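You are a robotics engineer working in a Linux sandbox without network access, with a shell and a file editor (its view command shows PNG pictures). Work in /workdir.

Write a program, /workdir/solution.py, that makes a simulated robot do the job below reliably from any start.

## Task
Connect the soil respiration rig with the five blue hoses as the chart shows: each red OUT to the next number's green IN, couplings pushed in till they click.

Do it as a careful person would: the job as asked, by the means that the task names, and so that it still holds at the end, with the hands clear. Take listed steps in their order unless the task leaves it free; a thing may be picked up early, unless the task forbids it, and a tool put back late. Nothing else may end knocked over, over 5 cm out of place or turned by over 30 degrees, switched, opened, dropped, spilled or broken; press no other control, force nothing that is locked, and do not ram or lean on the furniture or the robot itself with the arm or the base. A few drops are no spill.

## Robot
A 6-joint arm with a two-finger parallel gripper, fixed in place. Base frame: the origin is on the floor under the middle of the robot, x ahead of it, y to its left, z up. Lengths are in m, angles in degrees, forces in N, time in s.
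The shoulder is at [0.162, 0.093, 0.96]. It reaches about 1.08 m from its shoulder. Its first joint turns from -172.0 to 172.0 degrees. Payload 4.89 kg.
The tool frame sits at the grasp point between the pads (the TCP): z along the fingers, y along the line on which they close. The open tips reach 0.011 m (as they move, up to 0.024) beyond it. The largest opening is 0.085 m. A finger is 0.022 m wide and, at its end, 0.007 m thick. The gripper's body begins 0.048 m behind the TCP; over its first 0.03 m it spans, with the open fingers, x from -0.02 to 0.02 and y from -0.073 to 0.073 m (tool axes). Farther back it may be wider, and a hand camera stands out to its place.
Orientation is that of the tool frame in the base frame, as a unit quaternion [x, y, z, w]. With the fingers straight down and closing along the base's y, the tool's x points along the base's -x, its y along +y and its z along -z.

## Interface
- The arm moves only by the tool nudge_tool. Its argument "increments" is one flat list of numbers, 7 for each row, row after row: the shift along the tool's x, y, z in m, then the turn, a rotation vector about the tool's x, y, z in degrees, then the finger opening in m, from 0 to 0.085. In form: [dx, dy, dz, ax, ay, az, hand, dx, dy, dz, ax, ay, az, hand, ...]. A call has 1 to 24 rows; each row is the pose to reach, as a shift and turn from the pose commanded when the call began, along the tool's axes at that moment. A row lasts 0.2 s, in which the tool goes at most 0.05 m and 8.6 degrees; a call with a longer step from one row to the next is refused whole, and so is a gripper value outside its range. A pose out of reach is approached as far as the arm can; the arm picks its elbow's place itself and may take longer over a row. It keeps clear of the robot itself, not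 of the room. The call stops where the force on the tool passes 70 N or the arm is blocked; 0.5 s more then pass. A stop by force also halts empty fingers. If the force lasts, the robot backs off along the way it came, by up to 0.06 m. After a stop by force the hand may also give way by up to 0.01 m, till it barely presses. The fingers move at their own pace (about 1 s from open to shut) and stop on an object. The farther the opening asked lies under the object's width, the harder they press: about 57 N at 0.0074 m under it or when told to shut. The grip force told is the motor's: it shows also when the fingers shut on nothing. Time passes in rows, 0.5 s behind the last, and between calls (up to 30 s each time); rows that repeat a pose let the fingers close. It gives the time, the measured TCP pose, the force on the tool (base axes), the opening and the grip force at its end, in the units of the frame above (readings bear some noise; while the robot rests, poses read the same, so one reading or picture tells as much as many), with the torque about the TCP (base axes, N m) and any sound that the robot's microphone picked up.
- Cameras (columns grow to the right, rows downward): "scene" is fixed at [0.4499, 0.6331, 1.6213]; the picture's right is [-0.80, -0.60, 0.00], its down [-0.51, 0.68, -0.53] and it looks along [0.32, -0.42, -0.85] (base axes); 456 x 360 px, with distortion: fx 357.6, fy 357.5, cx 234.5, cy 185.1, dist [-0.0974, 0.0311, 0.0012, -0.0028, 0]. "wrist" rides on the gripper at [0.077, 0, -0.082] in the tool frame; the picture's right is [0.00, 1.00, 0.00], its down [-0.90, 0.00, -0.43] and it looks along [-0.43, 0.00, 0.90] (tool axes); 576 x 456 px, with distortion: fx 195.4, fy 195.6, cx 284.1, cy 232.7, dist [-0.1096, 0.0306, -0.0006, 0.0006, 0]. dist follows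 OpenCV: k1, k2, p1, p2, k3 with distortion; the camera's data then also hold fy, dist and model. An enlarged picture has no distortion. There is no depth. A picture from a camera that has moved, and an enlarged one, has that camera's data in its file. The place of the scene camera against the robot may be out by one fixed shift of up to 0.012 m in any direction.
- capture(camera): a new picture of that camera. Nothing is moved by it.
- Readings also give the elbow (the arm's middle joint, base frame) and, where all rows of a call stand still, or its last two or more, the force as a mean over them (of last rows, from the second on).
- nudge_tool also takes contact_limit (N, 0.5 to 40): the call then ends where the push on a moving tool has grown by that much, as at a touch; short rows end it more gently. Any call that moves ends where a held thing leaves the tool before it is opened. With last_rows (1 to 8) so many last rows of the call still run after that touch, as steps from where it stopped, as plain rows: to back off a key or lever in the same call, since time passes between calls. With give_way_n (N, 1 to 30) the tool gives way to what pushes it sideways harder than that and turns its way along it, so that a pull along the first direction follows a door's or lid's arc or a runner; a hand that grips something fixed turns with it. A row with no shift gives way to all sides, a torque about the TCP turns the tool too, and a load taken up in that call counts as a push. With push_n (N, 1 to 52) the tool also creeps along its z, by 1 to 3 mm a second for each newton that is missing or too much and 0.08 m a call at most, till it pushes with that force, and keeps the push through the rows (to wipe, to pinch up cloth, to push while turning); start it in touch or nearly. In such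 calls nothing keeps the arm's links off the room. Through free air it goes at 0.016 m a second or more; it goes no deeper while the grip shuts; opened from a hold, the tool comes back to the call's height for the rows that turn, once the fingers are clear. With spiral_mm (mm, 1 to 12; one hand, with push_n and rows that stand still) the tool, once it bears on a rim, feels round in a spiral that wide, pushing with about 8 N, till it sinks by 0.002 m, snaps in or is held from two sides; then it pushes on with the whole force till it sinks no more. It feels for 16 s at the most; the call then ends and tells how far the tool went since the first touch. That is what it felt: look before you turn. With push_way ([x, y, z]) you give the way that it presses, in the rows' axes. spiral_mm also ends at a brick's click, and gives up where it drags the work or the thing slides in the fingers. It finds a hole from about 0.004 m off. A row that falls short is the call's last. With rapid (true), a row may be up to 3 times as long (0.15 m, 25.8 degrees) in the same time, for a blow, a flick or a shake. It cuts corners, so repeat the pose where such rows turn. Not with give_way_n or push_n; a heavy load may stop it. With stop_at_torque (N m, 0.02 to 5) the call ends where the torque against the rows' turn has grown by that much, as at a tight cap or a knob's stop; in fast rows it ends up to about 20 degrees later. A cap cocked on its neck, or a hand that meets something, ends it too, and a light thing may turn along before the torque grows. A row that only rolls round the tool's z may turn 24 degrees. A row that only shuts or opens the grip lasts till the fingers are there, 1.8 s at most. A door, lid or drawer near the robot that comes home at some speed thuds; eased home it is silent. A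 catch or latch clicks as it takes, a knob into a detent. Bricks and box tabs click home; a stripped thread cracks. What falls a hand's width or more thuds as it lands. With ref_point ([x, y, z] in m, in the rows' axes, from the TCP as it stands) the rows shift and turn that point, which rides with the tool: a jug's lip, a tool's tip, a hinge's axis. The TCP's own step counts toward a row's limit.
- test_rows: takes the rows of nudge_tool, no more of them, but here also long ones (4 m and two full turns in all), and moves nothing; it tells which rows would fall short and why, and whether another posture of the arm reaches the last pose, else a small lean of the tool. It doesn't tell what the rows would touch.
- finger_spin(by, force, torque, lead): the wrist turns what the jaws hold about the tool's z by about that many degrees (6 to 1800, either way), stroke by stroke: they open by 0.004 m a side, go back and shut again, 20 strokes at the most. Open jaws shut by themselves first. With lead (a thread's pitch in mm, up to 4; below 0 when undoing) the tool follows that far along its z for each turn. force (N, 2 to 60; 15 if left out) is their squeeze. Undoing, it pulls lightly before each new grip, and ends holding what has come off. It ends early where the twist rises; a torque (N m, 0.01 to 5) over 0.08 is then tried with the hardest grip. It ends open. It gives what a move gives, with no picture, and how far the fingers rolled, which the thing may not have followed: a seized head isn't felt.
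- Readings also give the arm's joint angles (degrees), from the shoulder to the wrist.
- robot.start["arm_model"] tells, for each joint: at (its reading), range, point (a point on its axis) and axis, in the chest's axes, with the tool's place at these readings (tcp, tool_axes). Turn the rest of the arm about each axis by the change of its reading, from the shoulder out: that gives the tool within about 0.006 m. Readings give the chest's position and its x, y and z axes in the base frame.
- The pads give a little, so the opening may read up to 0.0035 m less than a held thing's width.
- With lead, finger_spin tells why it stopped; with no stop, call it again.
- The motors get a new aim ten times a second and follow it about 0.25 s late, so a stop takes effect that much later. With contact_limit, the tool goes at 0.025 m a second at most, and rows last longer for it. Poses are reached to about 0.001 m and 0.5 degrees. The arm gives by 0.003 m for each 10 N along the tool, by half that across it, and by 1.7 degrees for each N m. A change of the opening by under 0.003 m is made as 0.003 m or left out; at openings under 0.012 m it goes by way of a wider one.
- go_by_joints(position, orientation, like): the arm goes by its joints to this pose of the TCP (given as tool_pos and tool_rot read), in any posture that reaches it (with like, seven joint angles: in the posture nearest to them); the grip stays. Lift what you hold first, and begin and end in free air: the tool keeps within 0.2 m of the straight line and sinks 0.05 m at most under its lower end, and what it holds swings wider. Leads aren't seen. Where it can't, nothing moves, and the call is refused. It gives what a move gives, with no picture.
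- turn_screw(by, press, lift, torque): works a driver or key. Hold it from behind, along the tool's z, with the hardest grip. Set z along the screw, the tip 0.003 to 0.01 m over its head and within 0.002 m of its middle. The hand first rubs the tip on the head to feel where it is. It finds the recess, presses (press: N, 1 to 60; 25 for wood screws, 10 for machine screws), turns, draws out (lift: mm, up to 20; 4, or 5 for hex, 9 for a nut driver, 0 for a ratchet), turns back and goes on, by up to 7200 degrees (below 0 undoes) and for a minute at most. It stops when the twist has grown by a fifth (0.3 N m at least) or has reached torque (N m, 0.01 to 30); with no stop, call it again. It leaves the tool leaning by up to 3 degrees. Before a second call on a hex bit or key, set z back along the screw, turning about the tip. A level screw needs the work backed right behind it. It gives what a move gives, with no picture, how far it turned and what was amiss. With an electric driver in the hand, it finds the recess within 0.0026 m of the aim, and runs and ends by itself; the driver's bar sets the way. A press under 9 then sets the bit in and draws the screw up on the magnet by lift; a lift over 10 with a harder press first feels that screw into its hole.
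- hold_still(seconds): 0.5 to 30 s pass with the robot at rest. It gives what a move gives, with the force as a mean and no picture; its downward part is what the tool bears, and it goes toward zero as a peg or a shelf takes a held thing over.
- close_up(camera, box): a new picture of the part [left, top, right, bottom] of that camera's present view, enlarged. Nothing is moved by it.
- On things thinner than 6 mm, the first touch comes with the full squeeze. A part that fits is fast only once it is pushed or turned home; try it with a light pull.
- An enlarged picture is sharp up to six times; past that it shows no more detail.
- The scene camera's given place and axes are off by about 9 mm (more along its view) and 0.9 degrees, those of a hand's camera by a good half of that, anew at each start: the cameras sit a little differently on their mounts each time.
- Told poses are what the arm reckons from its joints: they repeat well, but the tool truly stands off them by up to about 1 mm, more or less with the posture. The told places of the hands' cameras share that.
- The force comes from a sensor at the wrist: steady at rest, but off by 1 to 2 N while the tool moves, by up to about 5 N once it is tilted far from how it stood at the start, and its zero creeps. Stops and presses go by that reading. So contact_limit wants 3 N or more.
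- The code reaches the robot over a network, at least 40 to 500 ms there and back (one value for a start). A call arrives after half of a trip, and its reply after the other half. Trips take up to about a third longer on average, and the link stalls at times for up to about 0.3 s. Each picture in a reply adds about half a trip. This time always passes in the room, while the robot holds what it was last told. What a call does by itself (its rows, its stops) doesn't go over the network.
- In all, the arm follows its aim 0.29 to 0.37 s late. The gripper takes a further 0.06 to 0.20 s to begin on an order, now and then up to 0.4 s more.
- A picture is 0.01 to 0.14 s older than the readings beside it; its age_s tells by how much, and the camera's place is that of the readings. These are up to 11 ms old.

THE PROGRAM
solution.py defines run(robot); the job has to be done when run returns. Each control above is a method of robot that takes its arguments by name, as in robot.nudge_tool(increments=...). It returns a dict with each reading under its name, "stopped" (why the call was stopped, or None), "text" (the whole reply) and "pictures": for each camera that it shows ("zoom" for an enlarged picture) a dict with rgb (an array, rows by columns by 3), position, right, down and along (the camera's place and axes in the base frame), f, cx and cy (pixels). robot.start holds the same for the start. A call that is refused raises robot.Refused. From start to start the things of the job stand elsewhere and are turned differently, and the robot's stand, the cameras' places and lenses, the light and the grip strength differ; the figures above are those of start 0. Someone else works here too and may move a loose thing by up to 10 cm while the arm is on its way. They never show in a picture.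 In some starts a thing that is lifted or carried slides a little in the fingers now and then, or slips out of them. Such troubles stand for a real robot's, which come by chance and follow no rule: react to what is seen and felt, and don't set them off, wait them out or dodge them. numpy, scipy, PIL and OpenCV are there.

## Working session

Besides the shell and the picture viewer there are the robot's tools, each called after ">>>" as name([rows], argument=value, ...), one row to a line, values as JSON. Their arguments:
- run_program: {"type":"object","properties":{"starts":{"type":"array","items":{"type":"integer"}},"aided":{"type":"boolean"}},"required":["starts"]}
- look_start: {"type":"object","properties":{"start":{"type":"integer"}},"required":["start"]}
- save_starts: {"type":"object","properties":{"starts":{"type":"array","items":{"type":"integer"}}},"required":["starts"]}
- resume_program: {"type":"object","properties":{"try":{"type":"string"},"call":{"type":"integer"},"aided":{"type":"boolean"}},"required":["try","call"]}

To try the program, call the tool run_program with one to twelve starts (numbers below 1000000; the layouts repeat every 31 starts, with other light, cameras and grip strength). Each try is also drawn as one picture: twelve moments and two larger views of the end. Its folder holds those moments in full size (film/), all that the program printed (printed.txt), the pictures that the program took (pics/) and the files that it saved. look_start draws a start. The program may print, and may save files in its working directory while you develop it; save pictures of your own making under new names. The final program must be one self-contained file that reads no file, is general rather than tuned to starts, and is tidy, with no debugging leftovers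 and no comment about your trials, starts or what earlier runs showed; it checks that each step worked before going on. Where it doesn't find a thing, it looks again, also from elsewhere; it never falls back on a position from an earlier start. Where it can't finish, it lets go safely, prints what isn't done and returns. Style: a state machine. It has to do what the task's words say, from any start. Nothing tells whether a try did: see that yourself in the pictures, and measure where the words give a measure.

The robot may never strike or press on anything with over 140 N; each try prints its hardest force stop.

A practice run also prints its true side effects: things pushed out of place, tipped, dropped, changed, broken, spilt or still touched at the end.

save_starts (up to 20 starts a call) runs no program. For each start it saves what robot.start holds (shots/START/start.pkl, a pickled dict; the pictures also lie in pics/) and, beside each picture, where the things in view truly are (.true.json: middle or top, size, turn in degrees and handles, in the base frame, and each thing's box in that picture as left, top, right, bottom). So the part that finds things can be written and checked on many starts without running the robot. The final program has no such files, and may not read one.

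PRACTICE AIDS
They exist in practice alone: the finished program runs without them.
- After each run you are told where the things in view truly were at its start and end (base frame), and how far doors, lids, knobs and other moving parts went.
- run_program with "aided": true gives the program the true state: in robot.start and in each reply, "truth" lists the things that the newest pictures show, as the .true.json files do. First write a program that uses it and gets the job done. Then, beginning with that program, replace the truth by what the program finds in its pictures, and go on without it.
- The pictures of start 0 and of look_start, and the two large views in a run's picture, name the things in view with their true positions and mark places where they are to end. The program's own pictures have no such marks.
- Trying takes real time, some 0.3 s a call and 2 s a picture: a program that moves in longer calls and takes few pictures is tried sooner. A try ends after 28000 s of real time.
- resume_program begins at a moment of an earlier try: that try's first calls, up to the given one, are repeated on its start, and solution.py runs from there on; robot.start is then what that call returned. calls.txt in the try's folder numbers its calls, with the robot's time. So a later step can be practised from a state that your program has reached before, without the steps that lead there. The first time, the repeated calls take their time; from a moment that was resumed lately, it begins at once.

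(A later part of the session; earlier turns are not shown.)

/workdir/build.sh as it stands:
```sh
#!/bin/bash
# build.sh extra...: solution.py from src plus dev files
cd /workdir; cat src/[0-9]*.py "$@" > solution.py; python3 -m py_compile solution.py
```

```bash
cd /workdir && sed -n 290,560p src/80_job.py; cat dev.py; cat x2.py
```

```text
        return State.SURVEY

    def survey(self):
        """Looks over the table and chooses a coupling of a hose that nothing lies on. If all hoses are taken by
        the same end, the links can be made in a row, with no hose yet on the side that the hand comes from."""
        arm, rig = self.arm, self.rig
        self.back_off()
        swap = self.setbacks % 2
        spots = [(-0.29 if (number + swap) % 2 else -0.17, left) for number, left in enumerate((-0.33, -0.11, 0.11, 0.33))]
        views = []
        for ahead, left in spots if rig.local(arm.pos)[1] < 0 else spots[::-1]:
            self.eye.go(rig.at(ahead, left, 0.39), rig.at(-0.2, left, 0), rig.ahead, 22, 0.085)
            views += [self.eye.picture([u - 161, 0, u + 161, 255]) for u in (161, 415)]
        table = Table(views, rig)
        choices = []
        for index, coupling in enumerate(table.couplings):
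            target, cost = self.loose_target(coupling, np.r_[table.beside(index), rig.balls()], -Z, (0, 5, -5))
            if target and self.wanted_side * (table.hoses[index].mean(0) - coupling.middle) @ target.grasp.rot[:, 1] < 0:
                cost += 5
            choices.append((target, cost + 2000 * max(table.burden(index) + 0.004, 0)))
        self.target, cost = min(choices, key=lambda choice: choice[1], default=(None, np.inf))
        return State.PICK if np.isfinite(cost) else State.SEARCH

    def pick(self):
        """Takes a hose off the table by one of its couplings."""
        self.take()
        self.arm.move(self.arm.pos + 0.1 * Z, step=0.015)
        self.check_grip()
        return State.TURN_UP if self.target.grasp.lean in PLUG_LEANS else State.PUT_DOWN

    def turn_up(self):
        """Brings the coupling upright. The wrist spins while the fingers point down, so the hose hangs clear."""
        arm, rig = self.arm, self.rig
        left = np.clip(rig.local(arm.pos)[1], -0.25, 0.25)
        high = rig.at(-0.17, left, 0.25)
        arm.move(high, self.eased(high, fingers_down(arm.rot), arm.joints), step=0.015, swing=4)
        arm.move(rig.at(-0.23, left, 0.25), hand_frame(-rig.ahead, -Z, 90), step=0.02, swing=6)
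        arm.move(*self.upright(rig.at(-0.13, left, 0.21), rig.ahead), step=0.02, swing=5)
        self.look_at_held()
        return State.CHOOSE_PORT

    def choose_port(self):
        """Chooses an open link, and a heading with which the free end comes to hang before its second port."""
        rig = self.rig
        _, aside, below = self.free_end()
        side = 1 if aside > 0 else -1
        links = [sorted(link, key=lambda port: side * port.place @ rig.left)
                 for link in rig.links if not (link[0].state or link[1].state)]
        links.sort(key=lambda link: -side * link[0].place @ rig.left)
        choices = [(self.way_in(link[0], turn(Z, side * swivel) @ rig.ahead) + (45 - swivel) / 5 + rank, swivel, link[0])
                   for rank, link in enumerate(links) for swivel in (45, 38, 32, 26)]
        cost, swivel, self.port = min(choices, key=lambda choice: choice[0])
        if not np.isfinite(cost):
            self.wanted_side = -side
            raise Setback("no port is in reach with this end")
        heading = self.port.heading = turn(Z, side * swivel) @ rig.ahead
        self.hanging = self.port.place + aside * np.cross(Z, heading) + (SEATED + below) * Z
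        self.travel(*self.upright(self.port.place + 0.06 * Z - 0.09 * heading, heading))
        return State.PLUG

    def plug(self):
        """Sets the tip into the port, feeling for the bore if it meets the rim, and pushes till it clicks."""
        arm, port = self.arm, self.port
        arm.clicked = False
        for shift in (0, -0.004, 0.004):
            arm.move(*self.upright(port.place + 0.035 * Z, port.heading), step=0.015, swing=4)
            self.look_at_held()
            if self.find_bore(shift):
                break
            arm.move(arm.pos + 0.02 * Z, step=0.01)
        else:
            raise Setback(f"the tip did not find the bore of {port.name}")
        pos, rot = self.upright(port.place, port.heading)
        port.state = "in"
        corner = (rot @ [PAD_HALF, 0, PAD_END])[2]
        arm.press_down(max(pos[2] + SEATED - TIP - 0.004, port.place[2] - corner + 0.001), 46)
        self.let_go()
        return State.CHECK_SEAT

    def check_seat(self):
        """Looks whether the sleeve sits on its collar."""
        port = self.port
        rise = rise_of(port, self.look_at_ports([port])) if self.arm.clicked else None
        if rise is None or rise >= MOST_RISE:
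            rise = rise_of(port, self.look_at_ports([port], (15, -15)))
        if rise is None:
            port.state, self.arm.clicked, self.presses = None, False, 0
            raise Setback(f"no coupling stands in {port.name}")
        if rise < MOST_RISE and (self.arm.clicked or self.presses):
            port.state, self.arm.clicked, self.presses, self.failed = "home", False, 0, None
            return self.next_work()
        self.rise = rise
        return State.PRESS_HOME

    def press_home(self):
        """Takes the ferrule, so that the pads bear on the sleeve's shoulder, and presses firmly."""
        arm, port = self.arm, self.port
        self.presses += 1
        if self.presses > 3:
            self.presses = 0
            raise Setback(f"the coupling in {port.name} does not go home")
        axis = turn(Y, 55) @ Z
        self.held = Coupling([PAD_HALF, 0, PAD_END] + (0.002 - SLEEVE_BACK) * axis, axis, 0)
        self.choose_heading(port.heading)
        pos, rot = self.upright(port.place + (SEATED + self.rise - TIP) * Z, port.heading)
        self.travel(pos - 0.07 * port.heading, rot, 0.023)
        arm.move(pos, rot, step=0.005, contact_limit=8)
        arm.grip(0.0)
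        arm.clicked = False
        arm.press_down(pos[2] - 0.014, 52)
        self.let_go()
        return State.CHECK_SEAT

    def fetch(self):
        """Finds the free end of the half connected hose."""
        arm, rig = self.arm, self.rig
        self.back_off()
        arm.rest(1.0)
        views = []
        for swivel in (25, -25):
            heading = turn(Z, swivel) @ rig.ahead
            self.eye.go(self.hanging - 0.19 * heading + 0.13 * Z, self.hanging, heading, 10, 0.085)
            views.append(self.eye.enlarge(box_grid(self.hanging, [0.02, 0.08, 0.08], 0.04)))
        found = self.unplugged(views, find_couplings(views, box_grid(self.hanging, 0.04, 0.003), directions(-Z, 50), 3))
        if not found:
            return State.SEARCH
        self.target = Target(found[0], rig.balls(), plan_grasp(arm, found[0], rig.balls(), rig.ahead))
        return self.way_to_second_end()

    def draw_out(self):
        """Takes the hose behind a free end that is hemmed in, and draws that end out before the lids."""
        arm, rig = self.arm, self.rig
        coupling, balls, _ = self.target
        way = unit(coupling.axis - Z)
        spots = coupling.middle + FERRULE_BACK * coupling.axis + 0.005 * rig.ahead - np.c_[[0.025, 0.04, 0.055]] * way
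        grasps = [plan_grasp(arm, Coupling(spot, way, 0), balls, rig.ahead) for spot in spots]
        grasp = min(filter(None, grasps), key=lambda grasp: grasp.cost - 300 * min(grasp.room, 0.008), default=None)
        if grasp is None:
            raise Setback("the hose is out of reach")
        self.travel(grasp.pos - 0.06 * grasp.belly, grasp.rot, grasp.opening)
        self.close_in(grasp)
        arm.grip(2 * HOSE_RADIUS - 0.002)
        _, left, up = rig.local(arm.pos)
        station = min(rig.stations, key=lambda middle: abs(middle - rig.local(self.port.mate.place)[1]))
        arm.move(rig.at(-0.07, left, up + 0.01), step=0.01, contact_limit=10)
        arm.move(rig.at(-0.15, station, up), step=0.01, contact_limit=10)
        self.let_go()
        self.hanging = rig.at(-0.045, station, PORT_HEIGHT + SEATED - HANG_BELOW)
        self.failed = State.DRAW_OUT
        return State.FETCH

    def bring(self):
        """Takes the second end and carries it up before the lids and to its port."""
        arm, rig, port = self.arm, self.rig, self.port
        self.take()
        arm.move(arm.pos - 0.03 * self.target.grasp.belly + 0.005 * Z, step=0.01)
        self.choose_heading(rig.ahead)
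        for tip in (rig.at(-0.055, rig.local(arm.pos)[1], PORT_HEIGHT + 0.035), port.place + 0.045 * (Z - port.heading)):
            arm.move(*self.upright(tip, port.heading), step=0.012, swing=4)
        return State.PLUG

    def search(self):
        """Looks round the rig, or round the port being worked on, for a coupling that has gone astray."""
        rig, port = self.rig, self.port
        half_done = port is not None and port.mate.state
        self.back_off()
        found = []
        for left in (-0.24, 0, 0.24) if port is None else [rig.local((port.place + port.mate.place) / 2)[1]]:
            spots = rig.at(*(box_grid(0, [0.13, 0.15, 0.07], 0.004) + [-0.02, left, 0.076]).T)
            views = []
            for ahead, aside, up in ((-0.26, 0.1, 0.25), (-0.26, -0.1, 0.25), (-0.14, 0, 0.38)):
                self.eye.go(rig.at(ahead, left + aside, up), rig.at(-0.02, left, 0.07), rig.ahead, 20, 0.085)
                views.append(self.eye.picture([127, 0, 449, 255]))
            for pair in itertools.combinations(views, 2):
                for middle, axis, _ in self.unplugged(pair, find_couplings(pair, spots, directions(Z, 180), 10)):
                    found.append(Coupling(middle, axis, likeness(views, middle[None], axis[None], 0.001)[0]))
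        if port is not None:
            found = [coupling for coupling in found if rig.local(coupling.middle)[2] > 0.02]
        choices = [self.loose_target(coupling, rig.balls(), unit(rig.ahead - Z))
                   for coupling in sorted(found, key=lambda coupling: -coupling.score)[:8]]
        self.target, cost = min(choices, key=lambda choice: choice[1], default=(None, np.inf))
        if np.isfinite(cost):
            return self.way_to_second_end() if half_done else State.PICK
        if port is None or half_done:
            raise Setback("no free coupling that can be taken is seen")
        return self.next_work()

    def recover(self):
        """Empties the hand and takes it into the free air; the job then goes on from what is known."""
        arm, port = self.arm, self.port
        if self.rig is None:
            return State.FIND_RIG if self.setbacks < self.MOST_SETBACKS else State.END
        arm.rest(0.5)
        if self.held is not None and arm.gap > 0.003 and self.setbacks < self.MOST_SETBACKS + 3:
            if port is None or not port.state:
                return State.HANG_BACK if port is not None and port.mate.state else State.PUT_DOWN
        if self.failed is State.PLUG:
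            port.state = "in"
        if arm.opening < 0.02:
            self.let_go()
        self.held = None
        if self.failed is State.RECOVER:
            left = np.clip(self.rig.local(arm.pos)[1], -0.25, 0.25)
            arm.move(self.rig.at(-0.2, left, 0.3), hand_frame(-Z, self.rig.ahead, 30), step=0.015, swing=3)
        self.back_off()
        if self.setbacks >= self.MOST_SETBACKS:
            return State.END
        lost = self.failed in (State.CHOOSE_PORT, State.CHECK_SEAT) and port and not (port.state or port.mate.state)
        return State.SEARCH if lost else self.next_work()

    def put_down(self):
        """Lays the held hose on the table, along the row of ports."""
        arm, rig = self.arm, self.rig
        arm.move(arm.pos + 0.02 * Z, step=0.01)
        self.back_off()
        side = 1 if rig.local(arm.pos)[1] < 0 else -1
        high = rig.at(-0.2, -0.1 * side, 0.25)
        arm.move(high, self.eased(high, fingers_down(arm.rot), arm.joints), step=0.02, swing=5)
        rot = hand_frame(unit(side * rig.left + 0.4 * rig.ahead), -Z, np.clip(self.lean(), 55, 100))
        arm.move(high, rot, swing=5)
        arm.move(rig.at(-0.13, 0.16 * side, 0.07), rot, step=0.015)
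        arm.rows([(arm.pos - 0.004 * row * Z, rot) for row in range(1, 10)], contact_limit=5)
        self.let_go()
        self.failed = None
        return State.RECOVER

    def hang_back(self):
        """Brings the second end back before the rig and lets it hang there."""
        arm, rig = self.arm, self.rig
        arm.move(arm.pos + 0.02 * Z, step=0.01)
        _, left, up = rig.local(arm.pos)
        between = rig.local((self.port.place + self.port.mate.place) / 2)[1]
        arm.move(rig.at(-0.08, left, up), step=0.012)
        arm.move(rig.at(-0.08, between, 0.1), step=0.012)
        self.let_go()
        self.failed = None
        return State.RECOVER

    def last_look(self):
        """Looks at all couplings once more; one that isn't plainly on its seat is seen to again."""
        rig = self.rig
        self.last_looks += 1
        groups = [rig.ports[:3], rig.ports[3:7], rig.ports[7:]]
        for group in sorted(groups, key=lambda group: norm(group[0].place - self.arm.pos)):
            views = self.look_at_ports(group, (12, -12))
            for port in group:
                rise = rise_of(port, views)
                if rise is None or rise >= MOST_RISE:
                    port.state = "in"
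        if self.last_looks < 3 and any(port.state == "in" for port in rig.ports):
            return self.next_work()
        self.back_off()
        return State.END


RIG_VIEWS = [  # ahead, left, up, swivel, raise_by
    (-0.05, 0.2, 0.33, 0, 20), (-0.22, 0.12, 0.28, 0, 15), (-0.22, -0.12, 0.28, 0, 15), (-0.05, -0.2, 0.33, 0, 20),
    (-0.06, -0.08, 0.35, -60, 20), (-0.06, 0.08, 0.35, 60, 20), (-0.15, 0, 0.33, 150, 5)]
MORE_RIG_VIEWS = [(-0.12, left, 0.36, 0, 20) for left in (0.36, 0.18, 0, -0.18, -0.36)]


def run(robot):
    Job(robot).run()

# ---------------- development logging ----------------
import pickle,warnings
np.set_printoptions(precision=4,suppress=True,linewidth=200)
LOG=[]
class Spy:
    def __init__(s,r): s.r=r; s.start=r.start; s.Refused=r.Refused; s.truth=r.start.get('truth'); s.n=0; s.t=0
    def __getattr__(s,k):
        f=getattr(s.r,k)
        def g(**kw):
            q=f(**kw); s.n+=1; s.t=q.get('time_s',s.t)
            if q.get('pictures'): s.truth=q.get('truth')
            if q.get('heard') and q['heard']!='snap': print('  heard',q['heard'],'call',s.n)
            if 'spiral_mm' in kw: print('  spiral',q.get('the tool went since the first touch'),str(q['stopped'])[17:45],'call',s.n)
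            return q
        return g
def vs(views): return [('view',{k:v for k,v in w.__dict__.items() if k!='tones'}) for w in views]
def err(c,F=np.eye(3)):
    T=[t for t in (SPY.truth or []) if t['name']=='hose coupling']
    if not T: return ''
    t=min(T,key=lambda t:norm(t['centre']-c.middle))
    return '%s t%d/%d'%(((c.middle-t['centre'])@F*1000).round(1),angle(c.axis,-Z),t['tilt'])
def wrap(cls,name,after):
    f=getattr(cls,name) if cls else globals()[name]
    def g(*a,**k):
        r=f(*a,**k); after(r,*a,**k); return r
    if cls: setattr(cls,name,g)
    else: globals()[name]=g
def _fc(r,views,spots,axes,most,*a,**k):
    LOG.append(dict(kind='find',n=SPY.n,views=vs(views),box=(spots.min(0),spots.max(0)),most=most,found=[tuple(c) for c in r],truth=SPY.truth))
wrap(None,'find_couplings',_fc)
def _rf(r,views,guess,*a,**k):
    if len(a)==2 and a[0]==0.001: print('  close %.2f'%r.score,r.middle.round(3),err(r))
wrap(None,'refine',_rf)
_lah=Job.look_at_held
def lah(job):
    old=job.held
    try: _lah(job)
    finally:
        R=job.arm.rot; h=job.held; hd=unit(R[:,2]*[1,1,0]); c=Coupling(job.arm.pos+R@h.middle,R@h.axis,0)
        LOG.append(dict(kind='held',n=SPY.n,views=vs([LASTVIEW[0]]),old=tuple(old),found=tuple(c),truth=SPY.truth,pos=job.arm.pos,rot=R))
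        print('  held %.2f moved'%h.score,((h.middle-old.middle)*1000).round(1),'lean %.0f'%np.degrees(np.arctan2(h.axis[0],h.axis[2])),'err',err(c,np.c_[hd,np.cross(Z,hd),Z]))
Job.look_at_held=lah
LASTVIEW=[None]
wrap(Eye,'picture',lambda r,*a,**k:LASTVIEW.__setitem__(0,r))
_hi=Arm.hemmed_in
def hi(arm):
    F=[arm.force]; rows=arm.rows
    arm.rows=lambda *a,**k:(rows(*a,**k),F.append(arm.force))
    r=_hi(arm); del arm.rows
    print('  wiggle',r,((np.array(F[1:])-F[0])@arm.rot[:,1]).round(1)); return r
Arm.hemmed_in=hi
def _pd(r,arm,lowest,most,*a): print('  press',most,'%.1f'%((r-lowest)*1000),'click' if arm.clicked else '','left',arm.force.round(0))
wrap(Arm,'press_down',_pd)
wrap(Arm,'give_way',lambda r,arm,idle:print('  eased to',(arm.force-idle).round(1)))
def _ri(r,port,views):
    LOG.append(dict(kind='rise',n=SPY.n,views=vs(views),port=port.place,found=r,truth=SPY.truth))
    T=[t for t in (SPY.truth or []) if t['name']=='hose coupling' and norm(t['centre']-port.place)<0.04]
    print('  rise',len(views),port.name,r if r is None else round(r*1000,1),[t['centre'][2] for t in T])
wrap(None,'rise_of',_ri)
def _tb(r,t,views,rig):
    LOG.append(dict(kind='table',n=SPY.n,rig={k:v for k,v in rig.__dict__.items() if k not in('ports','links','surface')},views=vs(views),couplings=[tuple(c) for c in t.couplings],hoses=t.hoses))
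    LOG[-2]['views']=[]
    print('  table',len(t.couplings),'burden',[round(t.burden(i)*1000) for i in range(len(t.couplings))])
wrap(Table,'__init__',_tb)
import io,base64,zlib
SNAP={}; RESUME=None
class PK(pickle.Pickler):
    def persistent_id(s,o):
        if isinstance(o,type) and o in (Rig,Port,Coupling,Target,Grasp): return o.__name__
        if isinstance(o,State): return 'State.'+o.name
class UP(pickle.Unpickler):
    def persistent_load(s,k): return eval(k)
def snap(job,name):
    d={k:v for k,v in job.__dict__.items() if k not in('arm','eye','find_rig')}
    d['target']=None
    b=io.BytesIO(); PK(b).dump(dict(job=d,name=name,mount=job.eye.mount,arm={k:getattr(job.arm,k) for k in('opening','floor','clicked')},start={k:SPY.start[k] for k in('arm_model','chest position')}))
    return zlib.compress(b.getvalue())
wrap(Job,'free_end',lambda r,job:print('  free end',(r*1000).round(0),'%.2f'%LOG[-1]['found'][0][2]))
def _pg(r,arm,c,balls,w,*a,**k):
    if r is not None and abs(c.axis[2])>0.5 and not a: print('  grasp room %.1f cost %.1f belly'%(r.room*1000,r.cost),r.belly.round(2),'open',r.opening)
wrap(None,'plan_grasp',_pg)
def _state(name):
    f=getattr(Job,name)
    def g(s):
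        print(name.upper(),'call',SPY.n,'t %.0f'%SPY.t); SNAP[SPY.n]=snap(s,name); return f(s)
    setattr(Job,name,g)
for st in State:
    if hasattr(Job,st.name.lower()): _state(st.name.lower())
def run(robot):
    global SPY,JOB
    import sys,io
    SPY=Spy(robot)
    if RESUME:
        S=UP(io.BytesIO(zlib.decompress(base64.b64decode(RESUME[1])))).load()
        SPY.start={**SPY.start,**S['start']}; SPY.n=RESUME[0]
    JOB=Job(SPY)
    if RESUME:
        JOB.__dict__.update(S['job']); JOB.eye.mount=S['mount']; JOB.arm.__dict__.update(S['arm'])
        JOB.rig.__dict__.pop('surface',None)
        fr=JOB.find_rig; JOB.find_rig=lambda:State[(RESUME[2] or S['name']).upper()]
    out=sys.stdout; buf=sys.stdout=io.StringIO()
    try: JOB.run()
    finally:
        sys.stdout=out; text=buf.getvalue(); open('log.txt','w').write(text)
        pickle.dump(LOG,open('d.pkl','wb')); pickle.dump(SNAP,open('snap.pkl','wb'))
        for l in [l for l in text.splitlines() if ': ' in l or 'heard' in l][:12]: print(l[:110])
        print('spirals',text.count('spiral'),'presses',text.count('PRESS_HOME call'),'home',sum(p.state=='home' for p in JOB.rig.ports) if JOB.rig else None)
# forced drops
import random
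PLAN={}; COUNT=collections.Counter()
def phase(job,name):
    if not PLAN:
        r=random.Random(int(abs(job.rig.middle[0]*1e7))); ks=r.sample(range(5),3)
        PLAN.update({k:r.choice(PHASES) for k in ks}); PLAN[9]=None; print('plan: ',PLAN)
    k=sum(a.state=='home' and b.state=='home' for a,b in job.rig.links)
    if PLAN.get(k)==name:
        PLAN[k]=None; job.arm.grip(0.03); job.arm.rest(1.0); job.arm.grip(0.0); raise Setback('forced drop '+name)
PHASES='ABCDDEFF'
_mv=Arm.move
def mv(arm,*a,**k):
    _mv(arm,*a,**k)
    import sys
    f=sys._getframe(1); n=f.f_code.co_name
    if n=='turn_up': COUNT[id(f),SPY.n//8]+=1; phase(JOB,'A' if k.get('swing')==4 else 'B' if k.get('swing')==6 else 'C')
    if n=='plug' and k.get('swing')==4: phase(JOB,'F' if JOB.port.mate.state else 'D')
    if n=='bring' and k.get('swing')==4: phase(JOB,'E')
Arm.move=mv
```

```bash
cd /workdir && ./build.sh dev.py && ls runs | tail -5
```

```text
032_start40
032_start45
032_start49
033_start49
034_start40
```

>>> run_program(starts=[33,38,39,43,44,50], aided=true)

```text
start 33: the program ran to its end; ended at 992 s after 695 calls; force stops 0; side effects: none; picture: runs/035_start33/film.png
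truly, at the start (base frame, m): air hose middle [0.545, 0.447, 0.744]; hose coupling middle [0.644, 0.481, 0.748], turned -91.0 degrees; hose coupling middle [0.644, 0.409, 0.748], turned -91.0 degrees; air hose middle [0.582, 0.272, 0.744]; hose coupling middle [0.678, 0.314, 0.748], turned -87.0 degrees; hose coupling middle [0.682, 0.242, 0.748], turned -87.0 degrees; air hose middle [0.544, 0.162, 0.744]; hose coupling middle [0.647, 0.179, 0.748], turned -100.0 degrees; hose coupling middle [0.634, 0.108, 0.748], turned -100.0 degrees; air hose middle [0.556, -0.004, 0.748]; hose coupling middle [0.647, 0.02, 0.748], turned -85.0 degrees; hose coupling middle [0.652, -0.052, 0.749], turned -86.0 degrees; air hose middle [0.464, -0.015, 0.746]; hose coupling middle [0.564, 0.014, 0.749], turned -94.0 degrees; hose coupling middle [0.562, -0.058, 0.748], turned -95.0 degrees
truly, at the end (base frame, m): air hose middle [0.764, 0.25, 0.955]; hose coupling middle [0.76, 0.189, 0.859], turned 140.0 degrees; hose coupling middle [0.76, 0.306, 0.859], turned 120.0 degrees; air hose middle [0.765, 0.172, 0.955]; hose coupling middle [0.76, 0.111, 0.859], turned 143.0 degrees; hose coupling middle [0.76, 0.228, 0.859], turned 113.0 degrees; air hose middle [0.764, 0.388, 0.957]; hose coupling middle [0.76, 0.347, 0.859], turned 140.0 degrees; hose coupling middle [0.76, 0.425, 0.859], turned 128.0 degrees; air hose middle [0.767, -0.082, 0.95]; hose coupling middle [0.76, -0.125, 0.859], turned 116.0 degrees; hose coupling middle [0.76, -0.007, 0.859], turned 134.0 degrees; air hose middle [0.763, 0.013, 0.955]; hose coupling middle [0.76, -0.047, 0.859], turned 126.0 degrees; hose coupling middle [0.76, 0.07, 0.859], turned 135.0 degrees; soil respiration rig middle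 [0.78, 0.15, 0.793], turned -90.0 degrees
spirals 4 presses 1 home 10

start 38: the program ran to its end; ended at 968 s after 663 calls; force stops 0; side effects: none; picture: runs/035_start38/film.png
truly, at the start (base frame, m): air hose middle [0.633, 0.57, 0.744]; hose coupling middle [0.738, 0.572, 0.748], turned -109.0 degrees; hose coupling middle [0.715, 0.504, 0.748], turned -109.0 degrees; air hose middle [0.632, 0.366, 0.744]; hose coupling middle [0.734, 0.39, 0.748], turned -97.0 degrees; hose coupling middle [0.726, 0.318, 0.748], turned -96.0 degrees; air hose middle [0.611, 0.151, 0.744]; hose coupling middle [0.704, 0.2, 0.748], turned -83.0 degrees; hose coupling middle [0.714, 0.128, 0.748], turned -82.0 degrees; air hose middle [0.564, 0.089, 0.747]; hose coupling middle [0.653, 0.051, 0.749], turned -133.0 degrees; hose coupling middle [0.638, 0.018, 0.748], turned -116.0 degrees; air hose middle [0.6, -0.131, 0.744]; hose coupling middle [0.687, -0.073, 0.748], turned -76.0 degrees; hose coupling middle [0.705, -0.143, 0.748], turned -76.0 degrees
truly, at the end (base frame, m): air hose middle [0.814, 0.3, 0.955]; hose coupling middle [0.81, 0.239, 0.859], turned 131.0 degrees; hose coupling middle [0.81, 0.356, 0.859], turned 128.0 degrees; air hose middle [0.815, 0.222, 0.955]; hose coupling middle [0.81, 0.161, 0.859], turned 131.0 degrees; hose coupling middle [0.81, 0.279, 0.859], turned 119.0 degrees; air hose middle [0.816, -0.014, 0.955]; hose coupling middle [0.81, -0.075, 0.859], turned 126.0 degrees; hose coupling middle [0.81, 0.043, 0.859], turned 110.0 degrees; air hose middle [0.813, 0.063, 0.955]; hose coupling middle [0.81, 0.003, 0.859], turned 122.0 degrees; hose coupling middle [0.81, 0.12, 0.859], turned 134.0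 degrees; air hose middle [0.814, 0.438, 0.957]; hose coupling middle [0.81, 0.397, 0.859], turned 129.0 degrees; hose coupling middle [0.81, 0.475, 0.859], turned 131.0 degrees; soil respiration rig middle [0.83, 0.2, 0.793], turned -90.0 degrees
spirals 1 presses 0 home 10

start 39: the program ran to its end; ended at 1356 s after 849 calls; force stops 0; side effects: none; picture: runs/035_start39/film.png
truly, at the start (base frame, m): air hose middle [0.566, 0.605, 0.744]; hose coupling middle [0.67, 0.622, 0.748], turned -101.0 degrees; hose coupling middle [0.656, 0.551, 0.748], turned -101.0 degrees; air hose middle [0.556, 0.453, 0.744]; hose coupling middle [0.659, 0.435, 0.748], turned -120.0 degrees; hose coupling middle [0.623, 0.373, 0.748], turned -120.0 degrees; air hose middle [0.601, 0.345, 0.747]; hose coupling middle [0.697, 0.375, 0.748], turned -89.0 degrees; hose coupling middle [0.698, 0.303, 0.749], turned -88.0 degrees; air hose middle [0.594, 0.152, 0.744]; hose coupling middle [0.68, 0.211, 0.748], turned -76.0 degrees; hose coupling middle [0.698, 0.141, 0.748], turned -76.0 degrees; air hose middle [0.533, -0.014, 0.744]; hose coupling middle [0.609, 0.058, 0.748], turned -67.0 degrees; hose coupling middle [0.638, -0.008, 0.748], turned -67.0 degrees
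truly, at the end (base frame, m): air hose middle [0.814, 0.16, 0.955]; hose coupling middle [0.81, 0.103, 0.859], turned 53.0 degrees; hose coupling middle [0.81, 0.22, 0.859], turned 43.0 degrees; air hose middle [0.809, 0.399, 0.955]; hose coupling middle [0.81, 0.339, 0.859], turned 103.0 degrees; hose coupling middle [0.81, 0.457, 0.859], turned 121.0 degrees; air hose middle [0.803, 0.316, 0.953]; hose coupling middle [0.81, 0.261, 0.859], turned 30.0 degrees; hose coupling middle [0.81, 0.378, 0.859], turned 40.0 degrees; air hose middle [0.814, 0.537, 0.957]; hose coupling middle [0.81, 0.497, 0.859], turned 120.0 degrees; hose coupling middle [0.81, 0.575, 0.859], turned 121.0 degrees; air hose middle [0.815, 0.081, 0.955]; hose coupling middle [0.81, 0.025, 0.859], turned 60.0 degrees; hose coupling middle [0.81, 0.142, 0.859], turned 35.0 degrees; soil respiration rig middle [0.83, 0.3, 0.793], turned -90.0 degrees
PICK: the arm stopped in row 7: the held thing left the tool
  heard thud call 88
PICK: the fingers do not hold a sleeve
BRING: the arm stopped in row 7: the held thing left the tool
spirals 8 presses 1 home 10

start 43: the program ran to its end; ended at 944 s after 691 calls; force stops 0; side effects: none; picture: runs/035_start43/film.png
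truly, at the start (base frame, m): air hose middle [0.524, 0.516, 0.744]; hose coupling middle [0.627, 0.496, 0.748], turned -121.0 degrees; hose coupling middle [0.59, 0.434, 0.748], turned -121.0 degrees; air hose middle [0.466, 0.22, 0.747]; hose coupling middle [0.554, 0.277, 0.748], turned -76.0 degrees; hose coupling middle [0.568, 0.21, 0.749], turned -75.0 degrees; air hose middle [0.545, 0.193, 0.744]; hose coupling middle [0.647, 0.218, 0.748], turned -96.0 degrees; hose coupling middle [0.64, 0.147, 0.748], turned -96.0 degrees; air hose middle [0.534, 0.101, 0.744]; hose coupling middle [0.639, 0.091, 0.748], turned -115.0 degrees; hose coupling middle [0.608, 0.026, 0.748], turned -115.0 degrees; air hose middle [0.493, -0.041, 0.744]; hose coupling middle [0.598, -0.041, 0.748], turned -110.0 degrees; hose coupling middle [0.573, -0.109, 0.748], turned -110.0 degrees
truly, at the end (base frame, m): air hose middle [0.764, 0.437, 0.957]; hose coupling middle [0.76, 0.397, 0.859], turned 117.0 degrees; hose coupling middle [0.76, 0.475, 0.859], turned 110.0 degrees; air hose middle [0.764, 0.222, 0.955]; hose coupling middle [0.76, 0.161, 0.859], turned 143.0 degrees; hose coupling middle [0.76, 0.278, 0.859], turned 129.0 degrees; air hose middle [0.764, 0.064, 0.955]; hose coupling middle [0.76, 0.003, 0.859], turned 122.0 degrees; hose coupling middle [0.76, 0.121, 0.859], turned 137.0 degrees; air hose middle [0.763, 0.299, 0.955]; hose coupling middle [0.76, 0.239, 0.859], turned 123.0 degrees; hose coupling middle [0.76, 0.356, 0.859], turned 135.0 degrees; air hose middle [0.765, -0.015, 0.955]; hose coupling middle [0.76, -0.075, 0.859], turned 121.0 degrees; hose coupling middle [0.76, 0.043, 0.859], turned 117.0 degrees; soil respiration rig middle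 [0.78, 0.2, 0.793], turned -90.0 degrees
spirals 4 presses 1 home 10

start 44: the program ran to its end; ended at 1003 s after 721 calls; force stops 0; side effects: none; picture: runs/035_start44/film.png
truly, at the start (base frame, m): air hose middle [0.687, 0.494, 0.744]; hose coupling middle [0.791, 0.484, 0.748], turned -116.0 degrees; hose coupling middle [0.76, 0.419, 0.748], turned -116.0 degrees; air hose middle [0.67, 0.266, 0.747]; hose coupling middle [0.763, 0.301, 0.748], turned -87.0 degrees; hose coupling middle [0.768, 0.27, 0.749], turned -70.0 degrees; air hose middle [0.695, 0.185, 0.744]; hose coupling middle [0.795, 0.154, 0.748], turned -127.0 degrees; hose coupling middle [0.752, 0.096, 0.748], turned -127.0 degrees; air hose middle [0.712, 0.028, 0.744]; hose coupling middle [0.817, 0.019, 0.748], turned -115.0 degrees; hose coupling middle [0.786, -0.047, 0.748], turned -115.0 degrees; air hose middle [0.621, -0.165, 0.744]; hose coupling middle [0.688, -0.084, 0.748], turned -60.0 degrees; hose coupling middle [0.725, -0.146, 0.748], turned -60.0 degrees
truly, at the end (base frame, m): air hose middle [0.914, 0.387, 0.957]; hose coupling middle [0.91, 0.347, 0.859], turned 116.0 degrees; hose coupling middle [0.91, 0.425, 0.859], turned 89.0 degrees; air hose middle [0.915, 0.172, 0.955]; hose coupling middle [0.91, 0.111, 0.859], turned 146.0 degrees; hose coupling middle [0.91, 0.228, 0.859], turned 114.0 degrees; air hose middle [0.915, 0.013, 0.955]; hose coupling middle [0.91, -0.047, 0.859], turned 126.0 degrees; hose coupling middle [0.91, 0.07, 0.859], turned 134.0 degrees; air hose middle [0.914, 0.25, 0.955]; hose coupling middle [0.91, 0.189, 0.859], turned 129.0 degrees; hose coupling middle [0.91, 0.306, 0.859], turned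 125.0 degrees; air hose middle [0.91, -0.068, 0.955]; hose coupling middle [0.91, -0.125, 0.859], turned 46.0 degrees; hose coupling middle [0.91, -0.008, 0.859], turned 51.0 degrees; soil respiration rig middle [0.93, 0.15, 0.793], turned -90.0 degrees
PICK: the arm stopped in row 6: the held thing left the tool
spirals 6 presses 0 home 10

start 50: the program ran to its end; ended at 1426 s after 788 calls; force stops 0; side effects: none; picture: runs/035_start50/film.png
truly, at the start (base frame, m): air hose middle [0.687, 0.47, 0.744]; hose coupling middle [0.789, 0.445, 0.748], turned -124.0 degrees; hose coupling middle [0.748, 0.385, 0.748], turned -124.0 degrees; air hose middle [0.644, 0.223, 0.744]; hose coupling middle [0.736, 0.275, 0.748], turned -80.0 degrees; hose coupling middle [0.748, 0.204, 0.748], turned -80.0 degrees; air hose middle [0.686, 0.107, 0.744]; hose coupling middle [0.788, 0.132, 0.748], turned -96.0 degrees; hose coupling middle [0.78, 0.06, 0.748], turned -96.0 degrees; air hose middle [0.708, -0.055, 0.744]; hose coupling middle [0.806, -0.016, 0.748], turned -88.0 degrees; hose coupling middle [0.808, -0.088, 0.748], turned -88.0 degrees; air hose middle [0.604, -0.073, 0.744]; hose coupling middle [0.702, -0.038, 0.749], turned -91.0 degrees; hose coupling middle [0.702, -0.113, 0.748], turned -93.0 degrees
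truly, at the end (base frame, m): air hose middle [0.914, 0.337, 0.957]; hose coupling middle [0.91, 0.297, 0.859], turned 130.0 degrees; hose coupling middle [0.91, 0.375, 0.859], turned 118.0 degrees; air hose middle [0.914, 0.122, 0.955]; hose coupling middle [0.91, 0.061, 0.859], turned 142.0 degrees; hose coupling middle [0.91, 0.178, 0.859], turned 138.0 degrees; air hose middle [0.914, 0.2, 0.955]; hose coupling middle [0.91, 0.139, 0.859], turned 139.0 degrees; hose coupling middle [0.91, 0.256, 0.859], turned 122.0 degrees; air hose middle [0.913, -0.118, 0.955]; hose coupling middle [0.91, -0.175, 0.859], turned 49.0 degrees; hose coupling middle [0.91, -0.058, 0.859], turned 64.0 degrees; air hose middle [0.914, -0.035, 0.955]; hose coupling middle [0.91, -0.097, 0.859], turned 151.0 degrees; hose coupling middle [0.91, 0.02, 0.859], turned 142.0 degrees; soil respiration rig middle [0.93, 0.1, 0.793], turned -90.0 degrees
FIND_RIG: no row of ports is seen
FIND_RIG: no row of ports is seen
FIND_RIG: no row of ports is seen
PICK: the arm stopped in row 6: the held thing left the tool
spirals 2 presses 2 home 10
```

```bash
cd /workdir && head -20 runs/035_start50/log.txt; ls runs/035_start50/pics | head -60; cat t7.py
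```

```text
FIND_RIG call 1 t 0
FIND_RIG: no row of ports is seen
RECOVER call 10 t 8
FIND_RIG call 10 t 8
FIND_RIG: no row of ports is seen
RECOVER call 19 t 18
FIND_RIG call 19 t 18
FIND_RIG: no row of ports is seen
RECOVER call 28 t 30
FIND_RIG call 28 t 30
SURVEY call 58 t 76
  table 10 burden [-5, -8, -8, -8, -5, -8, -8, -8, 6, 6]
PICK call 72 t 100
  close 0.46 [0.789 0.446 0.747] [-0.   1.4 -1.3] t90/90
TURN_UP call 84 t 138
  held 0.46 moved [-0.8 -0.  -0.6] lean 55 err [0.2 0.9 0.6] t0/1
CHOOSE_PORT call 90 t 153
  free end [  4.  56. -66.] 0.38
PLUG call 99 t 170
  held 0.40 moved [ 0.4 -0.   0.3] lean 55 err [ 0.8  0.9 -0.2] t0/1
000_scene.json
000_scene.png
000_wrist.json
000_wrist.png
001_wrist.json
001_wrist.png
004_zoom.json
004_zoom.png
005_zoom.json
005_zoom.png
007_zoom.json
007_zoom.png
009_zoom.json
009_zoom.png
010_zoom.json
010_zoom.png
011_zoom.json
011_zoom.png
015_zoom.json
015_zoom.png
016_zoom.json
016_zoom.png
017_zoom.json
017_zoom.png
020_zoom.json
020_zoom.png
021_zoom.json
021_zoom.png
022_zoom.json
022_zoom.png
026_zoom.json
026_zoom.png
027_zoom.json
027_zoom.png
029_zoom.json
029_zoom.png
031_zoom.json
031_zoom.png
032_zoom.json
032_zoom.png
033_zoom.json
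033_zoom.png
037_zoom.json
037_zoom.png
038_zoom.json
038_zoom.png
040_zoom.json
040_zoom.png
042_zoom.json
042_zoom.png
043_zoom.json
043_zoom.png
045_zoom.json
045_zoom.png
047_zoom.json
047_zoom.png
049_zoom.json
049_zoom.png
051_zoom.json
051_zoom.png
from off import *
import sys
d=sys.argv[1]; lo,hi=int(sys.argv[2]),int(sys.argv[3])
L=load2(d+'/d.pkl'); ims=[]; seen=set()
for l in L:
    if not lo<=l['n']<=hi: continue
    for v in l['views']:
        k=v.rgb.tobytes()[:3000]
        if k in seen: continue
        seen.add(k)
        im=np.ascontiguousarray((255*(v.rgb[...,::-1]/255.)**0.75).astype(np.uint8))
        if l['kind']=='find':
            for c in l['found']: draw(v,Coupling(*c),im)
        im=np.ascontiguousarray(im[::-1,::-1]); cv2.putText(im,'%s %d'%(l['kind'],l['n']),(5,25),0,0.8,(0,255,255),2); ims.append(im)
print(len(ims)); mont(ims[:20],'pics/m.png',int(sys.argv[4]) if len(sys.argv)>4 else 4,(440,348))
```

```bash
cd /workdir && cat runs/035_start39/log.txt | grep -v "eased\|wiggle" | cut -c1-120 | head -230
```

```text
FIND_RIG call 1 t 0
SURVEY call 31 t 32
  table 10 burden [-8, -8, 4, 1, -8, -8, -8, 4, -8, 4]
PICK call 45 t 51
  close 0.46 [0.609 0.057 0.747] [-0.2 -1.2 -1.5] t91/90
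PICK: the arm stopped in row 7: the held thing left the tool
RECOVER call 59 t 84
SURVEY call 62 t 89
  table 10 burden [-8, -8, -8, -8, -8, 5, 0, 5, 5, -8]
PICK call 75 t 104
  close 0.46 [0.669 0.621 0.748] [-0.8 -1.4  0. ] t91/90
  heard thud call 88
PICK: the fingers do not hold a sleeve
RECOVER call 88 t 138
SURVEY call 91 t 143
  table 10 burden [-8, -8, 5, 5, 2, -8, -8, -8, -8, 5]
PICK call 104 t 158
  close 0.46 [0.68  0.209 0.747] [ 0.1 -1.8 -0.8] t92/90
TURN_UP call 118 t 192
  held 0.51 moved [1.2 0.  0.9] lean 55 err [-0.  -0.6 -0.1] t0/3
CHOOSE_PORT call 124 t 206
  free end [ 10.  52. -63.] 0.50
PLUG call 133 t 220
  held 0.42 moved [ 0. -0.  0.] lean 55 err [-0.1 -0.5  0.1] t0/2
  press 15 -0.7  left [ 1.  0. -2.]
  press 46 3.7 click left [ 2.  3. -2.]
CHECK_SEAT call 162 t 259
  rise 1 IN 2 -0.2 [0.859]
FETCH call 163 t 259
  grasp room 5.7 cost 0.0 belly [0.98 0.04 0.18] open 0.036
BRING call 169 t 267
  close 0.70 [0.781 0.54  0.797] [-0.2 -1.1 -0.3] t15/17
PLUG call 184 t 292
  held 0.47 moved [-0.4  0.  -0.4] lean 45 err [-0.5  0.2  0.3] t0/3
  press 15 -1.0  left [0. 4. 0.]
  press 46 2.2 click left [-1. -0.  1.]
CHECK_SEAT call 218 t 337
  rise 1 OUT 1 0.0 [0.859]
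SURVEY call 219 t 337
  table 8 burden [-8, -8, 5, 0, 5, 5, -8, -8]
PICK call 232 t 350
  close 0.45 [ 0.638 -0.01   0.746] [-0.6 -1.8 -2.2] t89/90
TURN_UP call 245 t 382
  held 0.52 moved [ 1.2 -0.   0.9] lean 55 err [ 1.4 -0.7 -0.5] t0/6
CHOOSE_PORT call 251 t 396
  free end [ 10. -59. -68.] 0.47
PLUG call 259 t 409
  held 0.43 moved [-0.4 -0.  -0.3] lean 55 err [ 0.5 -0.2  0.1] t0/6
  press 15 5.8  left [-1. -1.  2.]
  spiral [0.0028, -0.0017, -0.0044]  it sank and bears again, or call 274
  press 24 -1.0  left [-5. -3.  4.]
  press 46 -1.2  left [-4.  2.  2.]
CHECK_SEAT call 299 t 470
  rise 2 OUT 5 4.0 [0.863]
PRESS_HOME call 304 t 477
  press 52 9.4 click left [-2.  1.  4.]
CHECK_SEAT call 319 t 502
  rise 1 OUT 5 1.3 [0.859]
FETCH call 320 t 502
  grasp room 10.0 cost 1.0 belly [ 0.83 -0.52  0.18] open 0.036
BRING call 326 t 512
  close 0.53 [0.768 0.108 0.794] [ 2.9 -2.6 -0.6] t15/17
PLUG call 340 t 535
  held 0.46 moved [0.7 0.  0.7] lean 45 err [ 3.9 -0.1 -1.1] t0/3
  press 15 4.1  left [ 0. -0.  1.]
  spiral [0.0023, 0.0017, -0.004]  it sank and bears again, or call 356
  press 24 -2.3  left [ 2. -1.  1.]
  press 46 1.1 click left [ 1. -1.  1.]
CHECK_SEAT call 378 t 594
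  rise 1 IN 6 -0.2 [0.859]
SURVEY call 379 t 594
  table 6 burden [5, 1, 5, -8, -8, 5]
PICK call 392 t 608
  close 0.45 [0.656 0.547 0.747] [ 0.1 -1.5 -0.6] t91/90
TURN_UP call 405 t 640
  held 0.47 moved [ 0.4 -0.  -1.8] lean 70 err [-0.4  0.3 -0.5] t14/12
CHOOSE_PORT call 411 t 654
  free end [ 28. -56. -71.] 0.52
PLUG call 419 t 666
  held 0.39 moved [ 0. -0. -0.] lean 70 err [-0.8 -0.2 -0.1] t0/2
  press 15 5.3  left [-1. -0.  2.]
  spiral [0.0009, -0.0059, -0.0007]  call 434
  press 24 4.9  left [-1. -2.  9.]
  held 0.39 moved [-0.5  0.  -0.2] lean 70 err [ 0.1  0.1 -0.2] t0/3
  press 15 5.5  left [-1. -1.  2.]
  spiral [0.0041, -0.0013, -0.0046]  it sank and bears again, or call 456
  press 24 -0.8  left [-4. -2.  2.]
  press 46 0.9 click left [-4.  1.  2.]
CHECK_SEAT call 474 t 763
  rise 1 OUT 4 0.5 [0.859]
FETCH call 475 t 763
  grasp room 9.6 cost 0.5 belly [ 0.94 -0.29  0.17] open 0.036
BRING call 481 t 772
  close 0.61 [0.773 0.178 0.794] [-0.4 -1.5 -0.5] t15/17
BRING: the arm stopped in row 7: the held thing left the tool
RECOVER call 495 t 794
HANG_BACK call 496 t 795
RECOVER call 501 t 803
FETCH call 503 t 805
  grasp room 12.5 cost 0.5 belly [ 0.94 -0.29  0.18] open 0.036
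BRING call 508 t 812
  close 0.61 [0.77  0.178 0.792] [ 0.1 -1.9 -0.7] t15/17
PLUG call 522 t 835
  held 0.48 moved [0.4 0.  0.4] lean 45 err [ 0.5  0.4 -0.4] t0/3
  press 15 5.3  left [ 0. -0.  1.]
  spiral [-0.0025, 0.0005, -0.0043]  it sank and bears again, or call 537
  press 24 -1.6  left [ 2. -1.  1.]
  press 46 2.2 click left [2. 0. 3.]
CHECK_SEAT call 558 t 894
  rise 1 IN 5 -0.2 [0.859]
SURVEY call 559 t 894
  table 4 burden [2, 6, 6, 6]
PICK call 572 t 907
  close 0.46 [0.698 0.301 0.748] [-0.3 -1.8 -0.6] t95/93
TURN_UP call 586 t 937
  held 0.60 moved [0.8 0.  0.6] lean 55 err [ 1.3 -0.1 -0.5] t0/3
CHOOSE_PORT call 592 t 952
  free end [ -7. -61. -82.] 0.44
PLUG call 601 t 966
  held 0.52 moved [-0. -0.  0.] lean 55 err [ 0.3  0.3 -0.3] t0/1
  press 15 5.5  left [-1. -1.  2.]
  spiral [0.0008, 0.0016, -0.0065]  it sank and bears again, or call 616
  press 24 -0.2  left [-2. -2.  1.]
  press 46 3.4 click left [-4.  1.  3.]
CHECK_SEAT call 633 t 1012
  rise 1 OUT 3 0.3 [0.859]
FETCH call 634 t 1012
  grasp room 20.7 cost 0.0 belly [ 0.99 -0.02  0.15] open 0.036
BRING call 640 t 1022
  close 0.56 [0.762 0.344 0.78 ] [-0.5 -0.9 -0.3] t10/12
PLUG call 654 t 1045
  held 0.42 moved [0. 0. 0.] lean 45 err [-0.2  0.4 -0. ] t0/2
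  press 15 -0.8  left [-2.  4.  0.]
  press 46 3.1 click left [ 2. -0.  2.]
CHECK_SEAT call 684 t 1085
  rise 1 IN 4 -0.2 [0.859]
SURVEY call 685 t 1085
  table 2 burden [-8, -8]
PICK call 698 t 1099
  close 0.45 [0.659 0.433 0.747] [-0.1 -1.5 -1.3] t91/90
TURN_UP call 712 t 1127
  held 0.54 moved [-0.4  0.  -0.3] lean 55 err [ 0.5  0.1 -0.4] t0/2
CHOOSE_PORT call 718 t 1141
  free end [ 18.  53. -66.] 0.35
PLUG call 727 t 1153
  held 0.46 moved [0.4 0.  0.3] lean 55 err [ 0.8  0.1 -0.2] t0/2
  press 15 4.9  left [ 1. -0.  1.]
  spiral [0.0009, 0.001, -0.0071]  it sank and bears again, or call 743
  press 24 -1.2  left [ 0. -1.  1.]
  press 46 2.7 click left [-1. -0.  4.]
CHECK_SEAT call 760 t 1207
  rise 1 IN 3 -0.2 [0.859]
FETCH call 761 t 1207
  grasp room -2.7 cost 8.6 belly [1.   0.02 0.07] open 0.036
DRAW_OUT call 767 t 1216
  grasp room 1.8 cost 2.7 belly [ 0.87 -0.49  0.1 ] open 0.036
  grasp room 3.1 cost 1.0 belly [ 0.87 -0.49  0.1 ] open 0.036
  grasp room 3.6 cost 1.2 belly [1.   0.01 0.04] open 0.024
FETCH call 777 t 1244
  grasp room 0.8 cost 4.5 belly [ 0.96 -0.22  0.15] open 0.036
BRING call 782 t 1252
  close 0.60 [0.796 0.392 0.793] [ 0.2 -1.8 -0. ] t15/17
PLUG call 797 t 1277
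  held 0.46 moved [ 0.4 -0.   0.4] lean 45 err [ 1.7 -0.1 -0.4] t0/6
  press 15 4.7  left [0. 0. 1.]
  spiral [0.0007, 0.0016, -0.0029]  it sank and bears again, or call 814
  press 24 -0.8  left [ 1. -3.  1.]
  press 46 2.8 click left [ 2. -0.  3.]
CHECK_SEAT call 832 t 1331
  rise 1 OUT 2 -0.2 [0.859]
LAST_LOOK call 833 t 1331
  rise 2 OUT 3 -0.2 [0.859, 0.859]
  rise 2 IN 3 -0.2 [0.859]
  rise 2 IN 4 -0.2 [0.859]
  rise 2 OUT 4 0.0 [0.859]
  rise 2 OUT 1 -0.2 [0.859]
  rise 2 IN 2 0.0 [0.859, 0.859]
  rise 2 OUT 2 0.0 [0.859]
  rise 2 OUT 5 -0.2 [0.859, 0.859]
  rise 2 IN 5 -0.2 [0.859]
  rise 2 IN 6 -0.2 [0.859]
```

```bash
cd /workdir && cat off.py mont.py; python3 - <<'E'
import cv2,glob,numpy as np
fs=sorted(glob.glob('runs/035_start50/pics/*_zoom.png'))[:24]
ims=[cv2.resize(cv2.imread(f),(320,253))[::-1,::-1] for f in fs]
rows=[np.hstack(ims[i:i+6]) for i in range(0,24,6)]
cv2.imwrite('pics/m.png',np.vstack(rows))
E
```

```text
import glob,pickle,time
for f in sorted(glob.glob('/workdir/src/[0-9]*.py')): exec(compile(open(f).read(),f,'exec'))
np.set_printoptions(precision=4,suppress=True,linewidth=200)
def mk(cls,d):
    o=cls.__new__(cls); o.__dict__.update(d); return o
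def load(f):
    D=pickle.load(open(f,'rb'))
    for k in ('rough','cal','table'):
        if k in D: D[k]=[mk(View,d) for d in D[k]]
    if 'rig' in D: D['rig']=mk(Rig,D['rig'])
    return D
from mont import mont
class FakeRobot:
    def __init__(s,n=0): s.start=pickle.load(open(f'/workdir/shots/{n}/start.pkl','rb'))
    def capture(s,camera): return {'pictures':{'wrist':s.start['pictures']['wrist']}}
def frame(axis,belly,al):
    axis=np.array(axis,float); belly=np.array(belly,float); c,s=np.cos(np.radians(al)),np.sin(np.radians(al))
    z=c*axis+s*belly; x=s*axis-c*belly
    return np.stack([x,np.cross(z,x),z],1)
def fakerig(x,y): return Rig(np.array([[x,y-0.275,0.847],[x,y+0.275,0.847]]))
def load2(f):
    def c(o):
        if isinstance(o,tuple) and len(o)==2 and isinstance(o[0],str) and o[0]=='view': return mk(View,o[1])
        if isinstance(o,dict): return {k:c(v) for k,v in o.items()}
        if isinstance(o,list): return [c(v) for v in o]
        return o
    D=c(pickle.load(open(f,'rb')))
    if 'rig' in D: D['rig']=mk(Rig,D['rig'])
    return D
def draw(view, c, im=None, col=(0,255,255)):
    im = np.ascontiguousarray((255*(view.rgb[...,::-1]/255.)**0.7).astype(np.uint8)) if im is None else im
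    P=outline(view,c.middle[None],c.axis[None])[0]
    for p in view.project(P[0]): cv2.circle(im,tuple(int(round(x*16)) for x in p),16,col,-1,cv2.LINE_AA,4)
    return im
#!/usr/bin/env python3
import sys,cv2,numpy as np,os
def mont(files,out,cols=3,size=(576,456),gamma=1.0):
    ims=[]
    for f in files:
        i=cv2.imread(f) if isinstance(f,str) else f
        s=min(size[0]/i.shape[1],size[1]/i.shape[0])
        i=cv2.resize(i,None,fx=s,fy=s,interpolation=cv2.INTER_AREA if s<1 else cv2.INTER_CUBIC)
        if gamma!=1: i=(255*(i/255.)**gamma).astype(np.uint8)
        c=np.zeros((size[1],size[0],3),np.uint8); c[:min(i.shape[0],size[1]),:min(i.shape[1],size[0])]=i[:size[1],:size[0]]
        if isinstance(f,str): cv2.putText(c,os.path.basename(f)[:-4],(4,16),0,0.55,(0,255,255),1,cv2.LINE_AA)
        ims.append(c)
    while len(ims)%cols: ims.append(np.zeros_like(ims[0]))
    cv2.imwrite(out,np.vstack([np.hstack(ims[i:i+cols]) for i in range(0,len(ims),cols)]))
if __name__=='__main__':
    cols=int(os.environ.get('C',3)); w=int(os.environ.get('W',576))
    mont(sys.argv[1:],os.environ.get('O','/workdir/pics/m.png'),cols,(w,int(w*456/576)),float(os.environ.get('G',1)))
```

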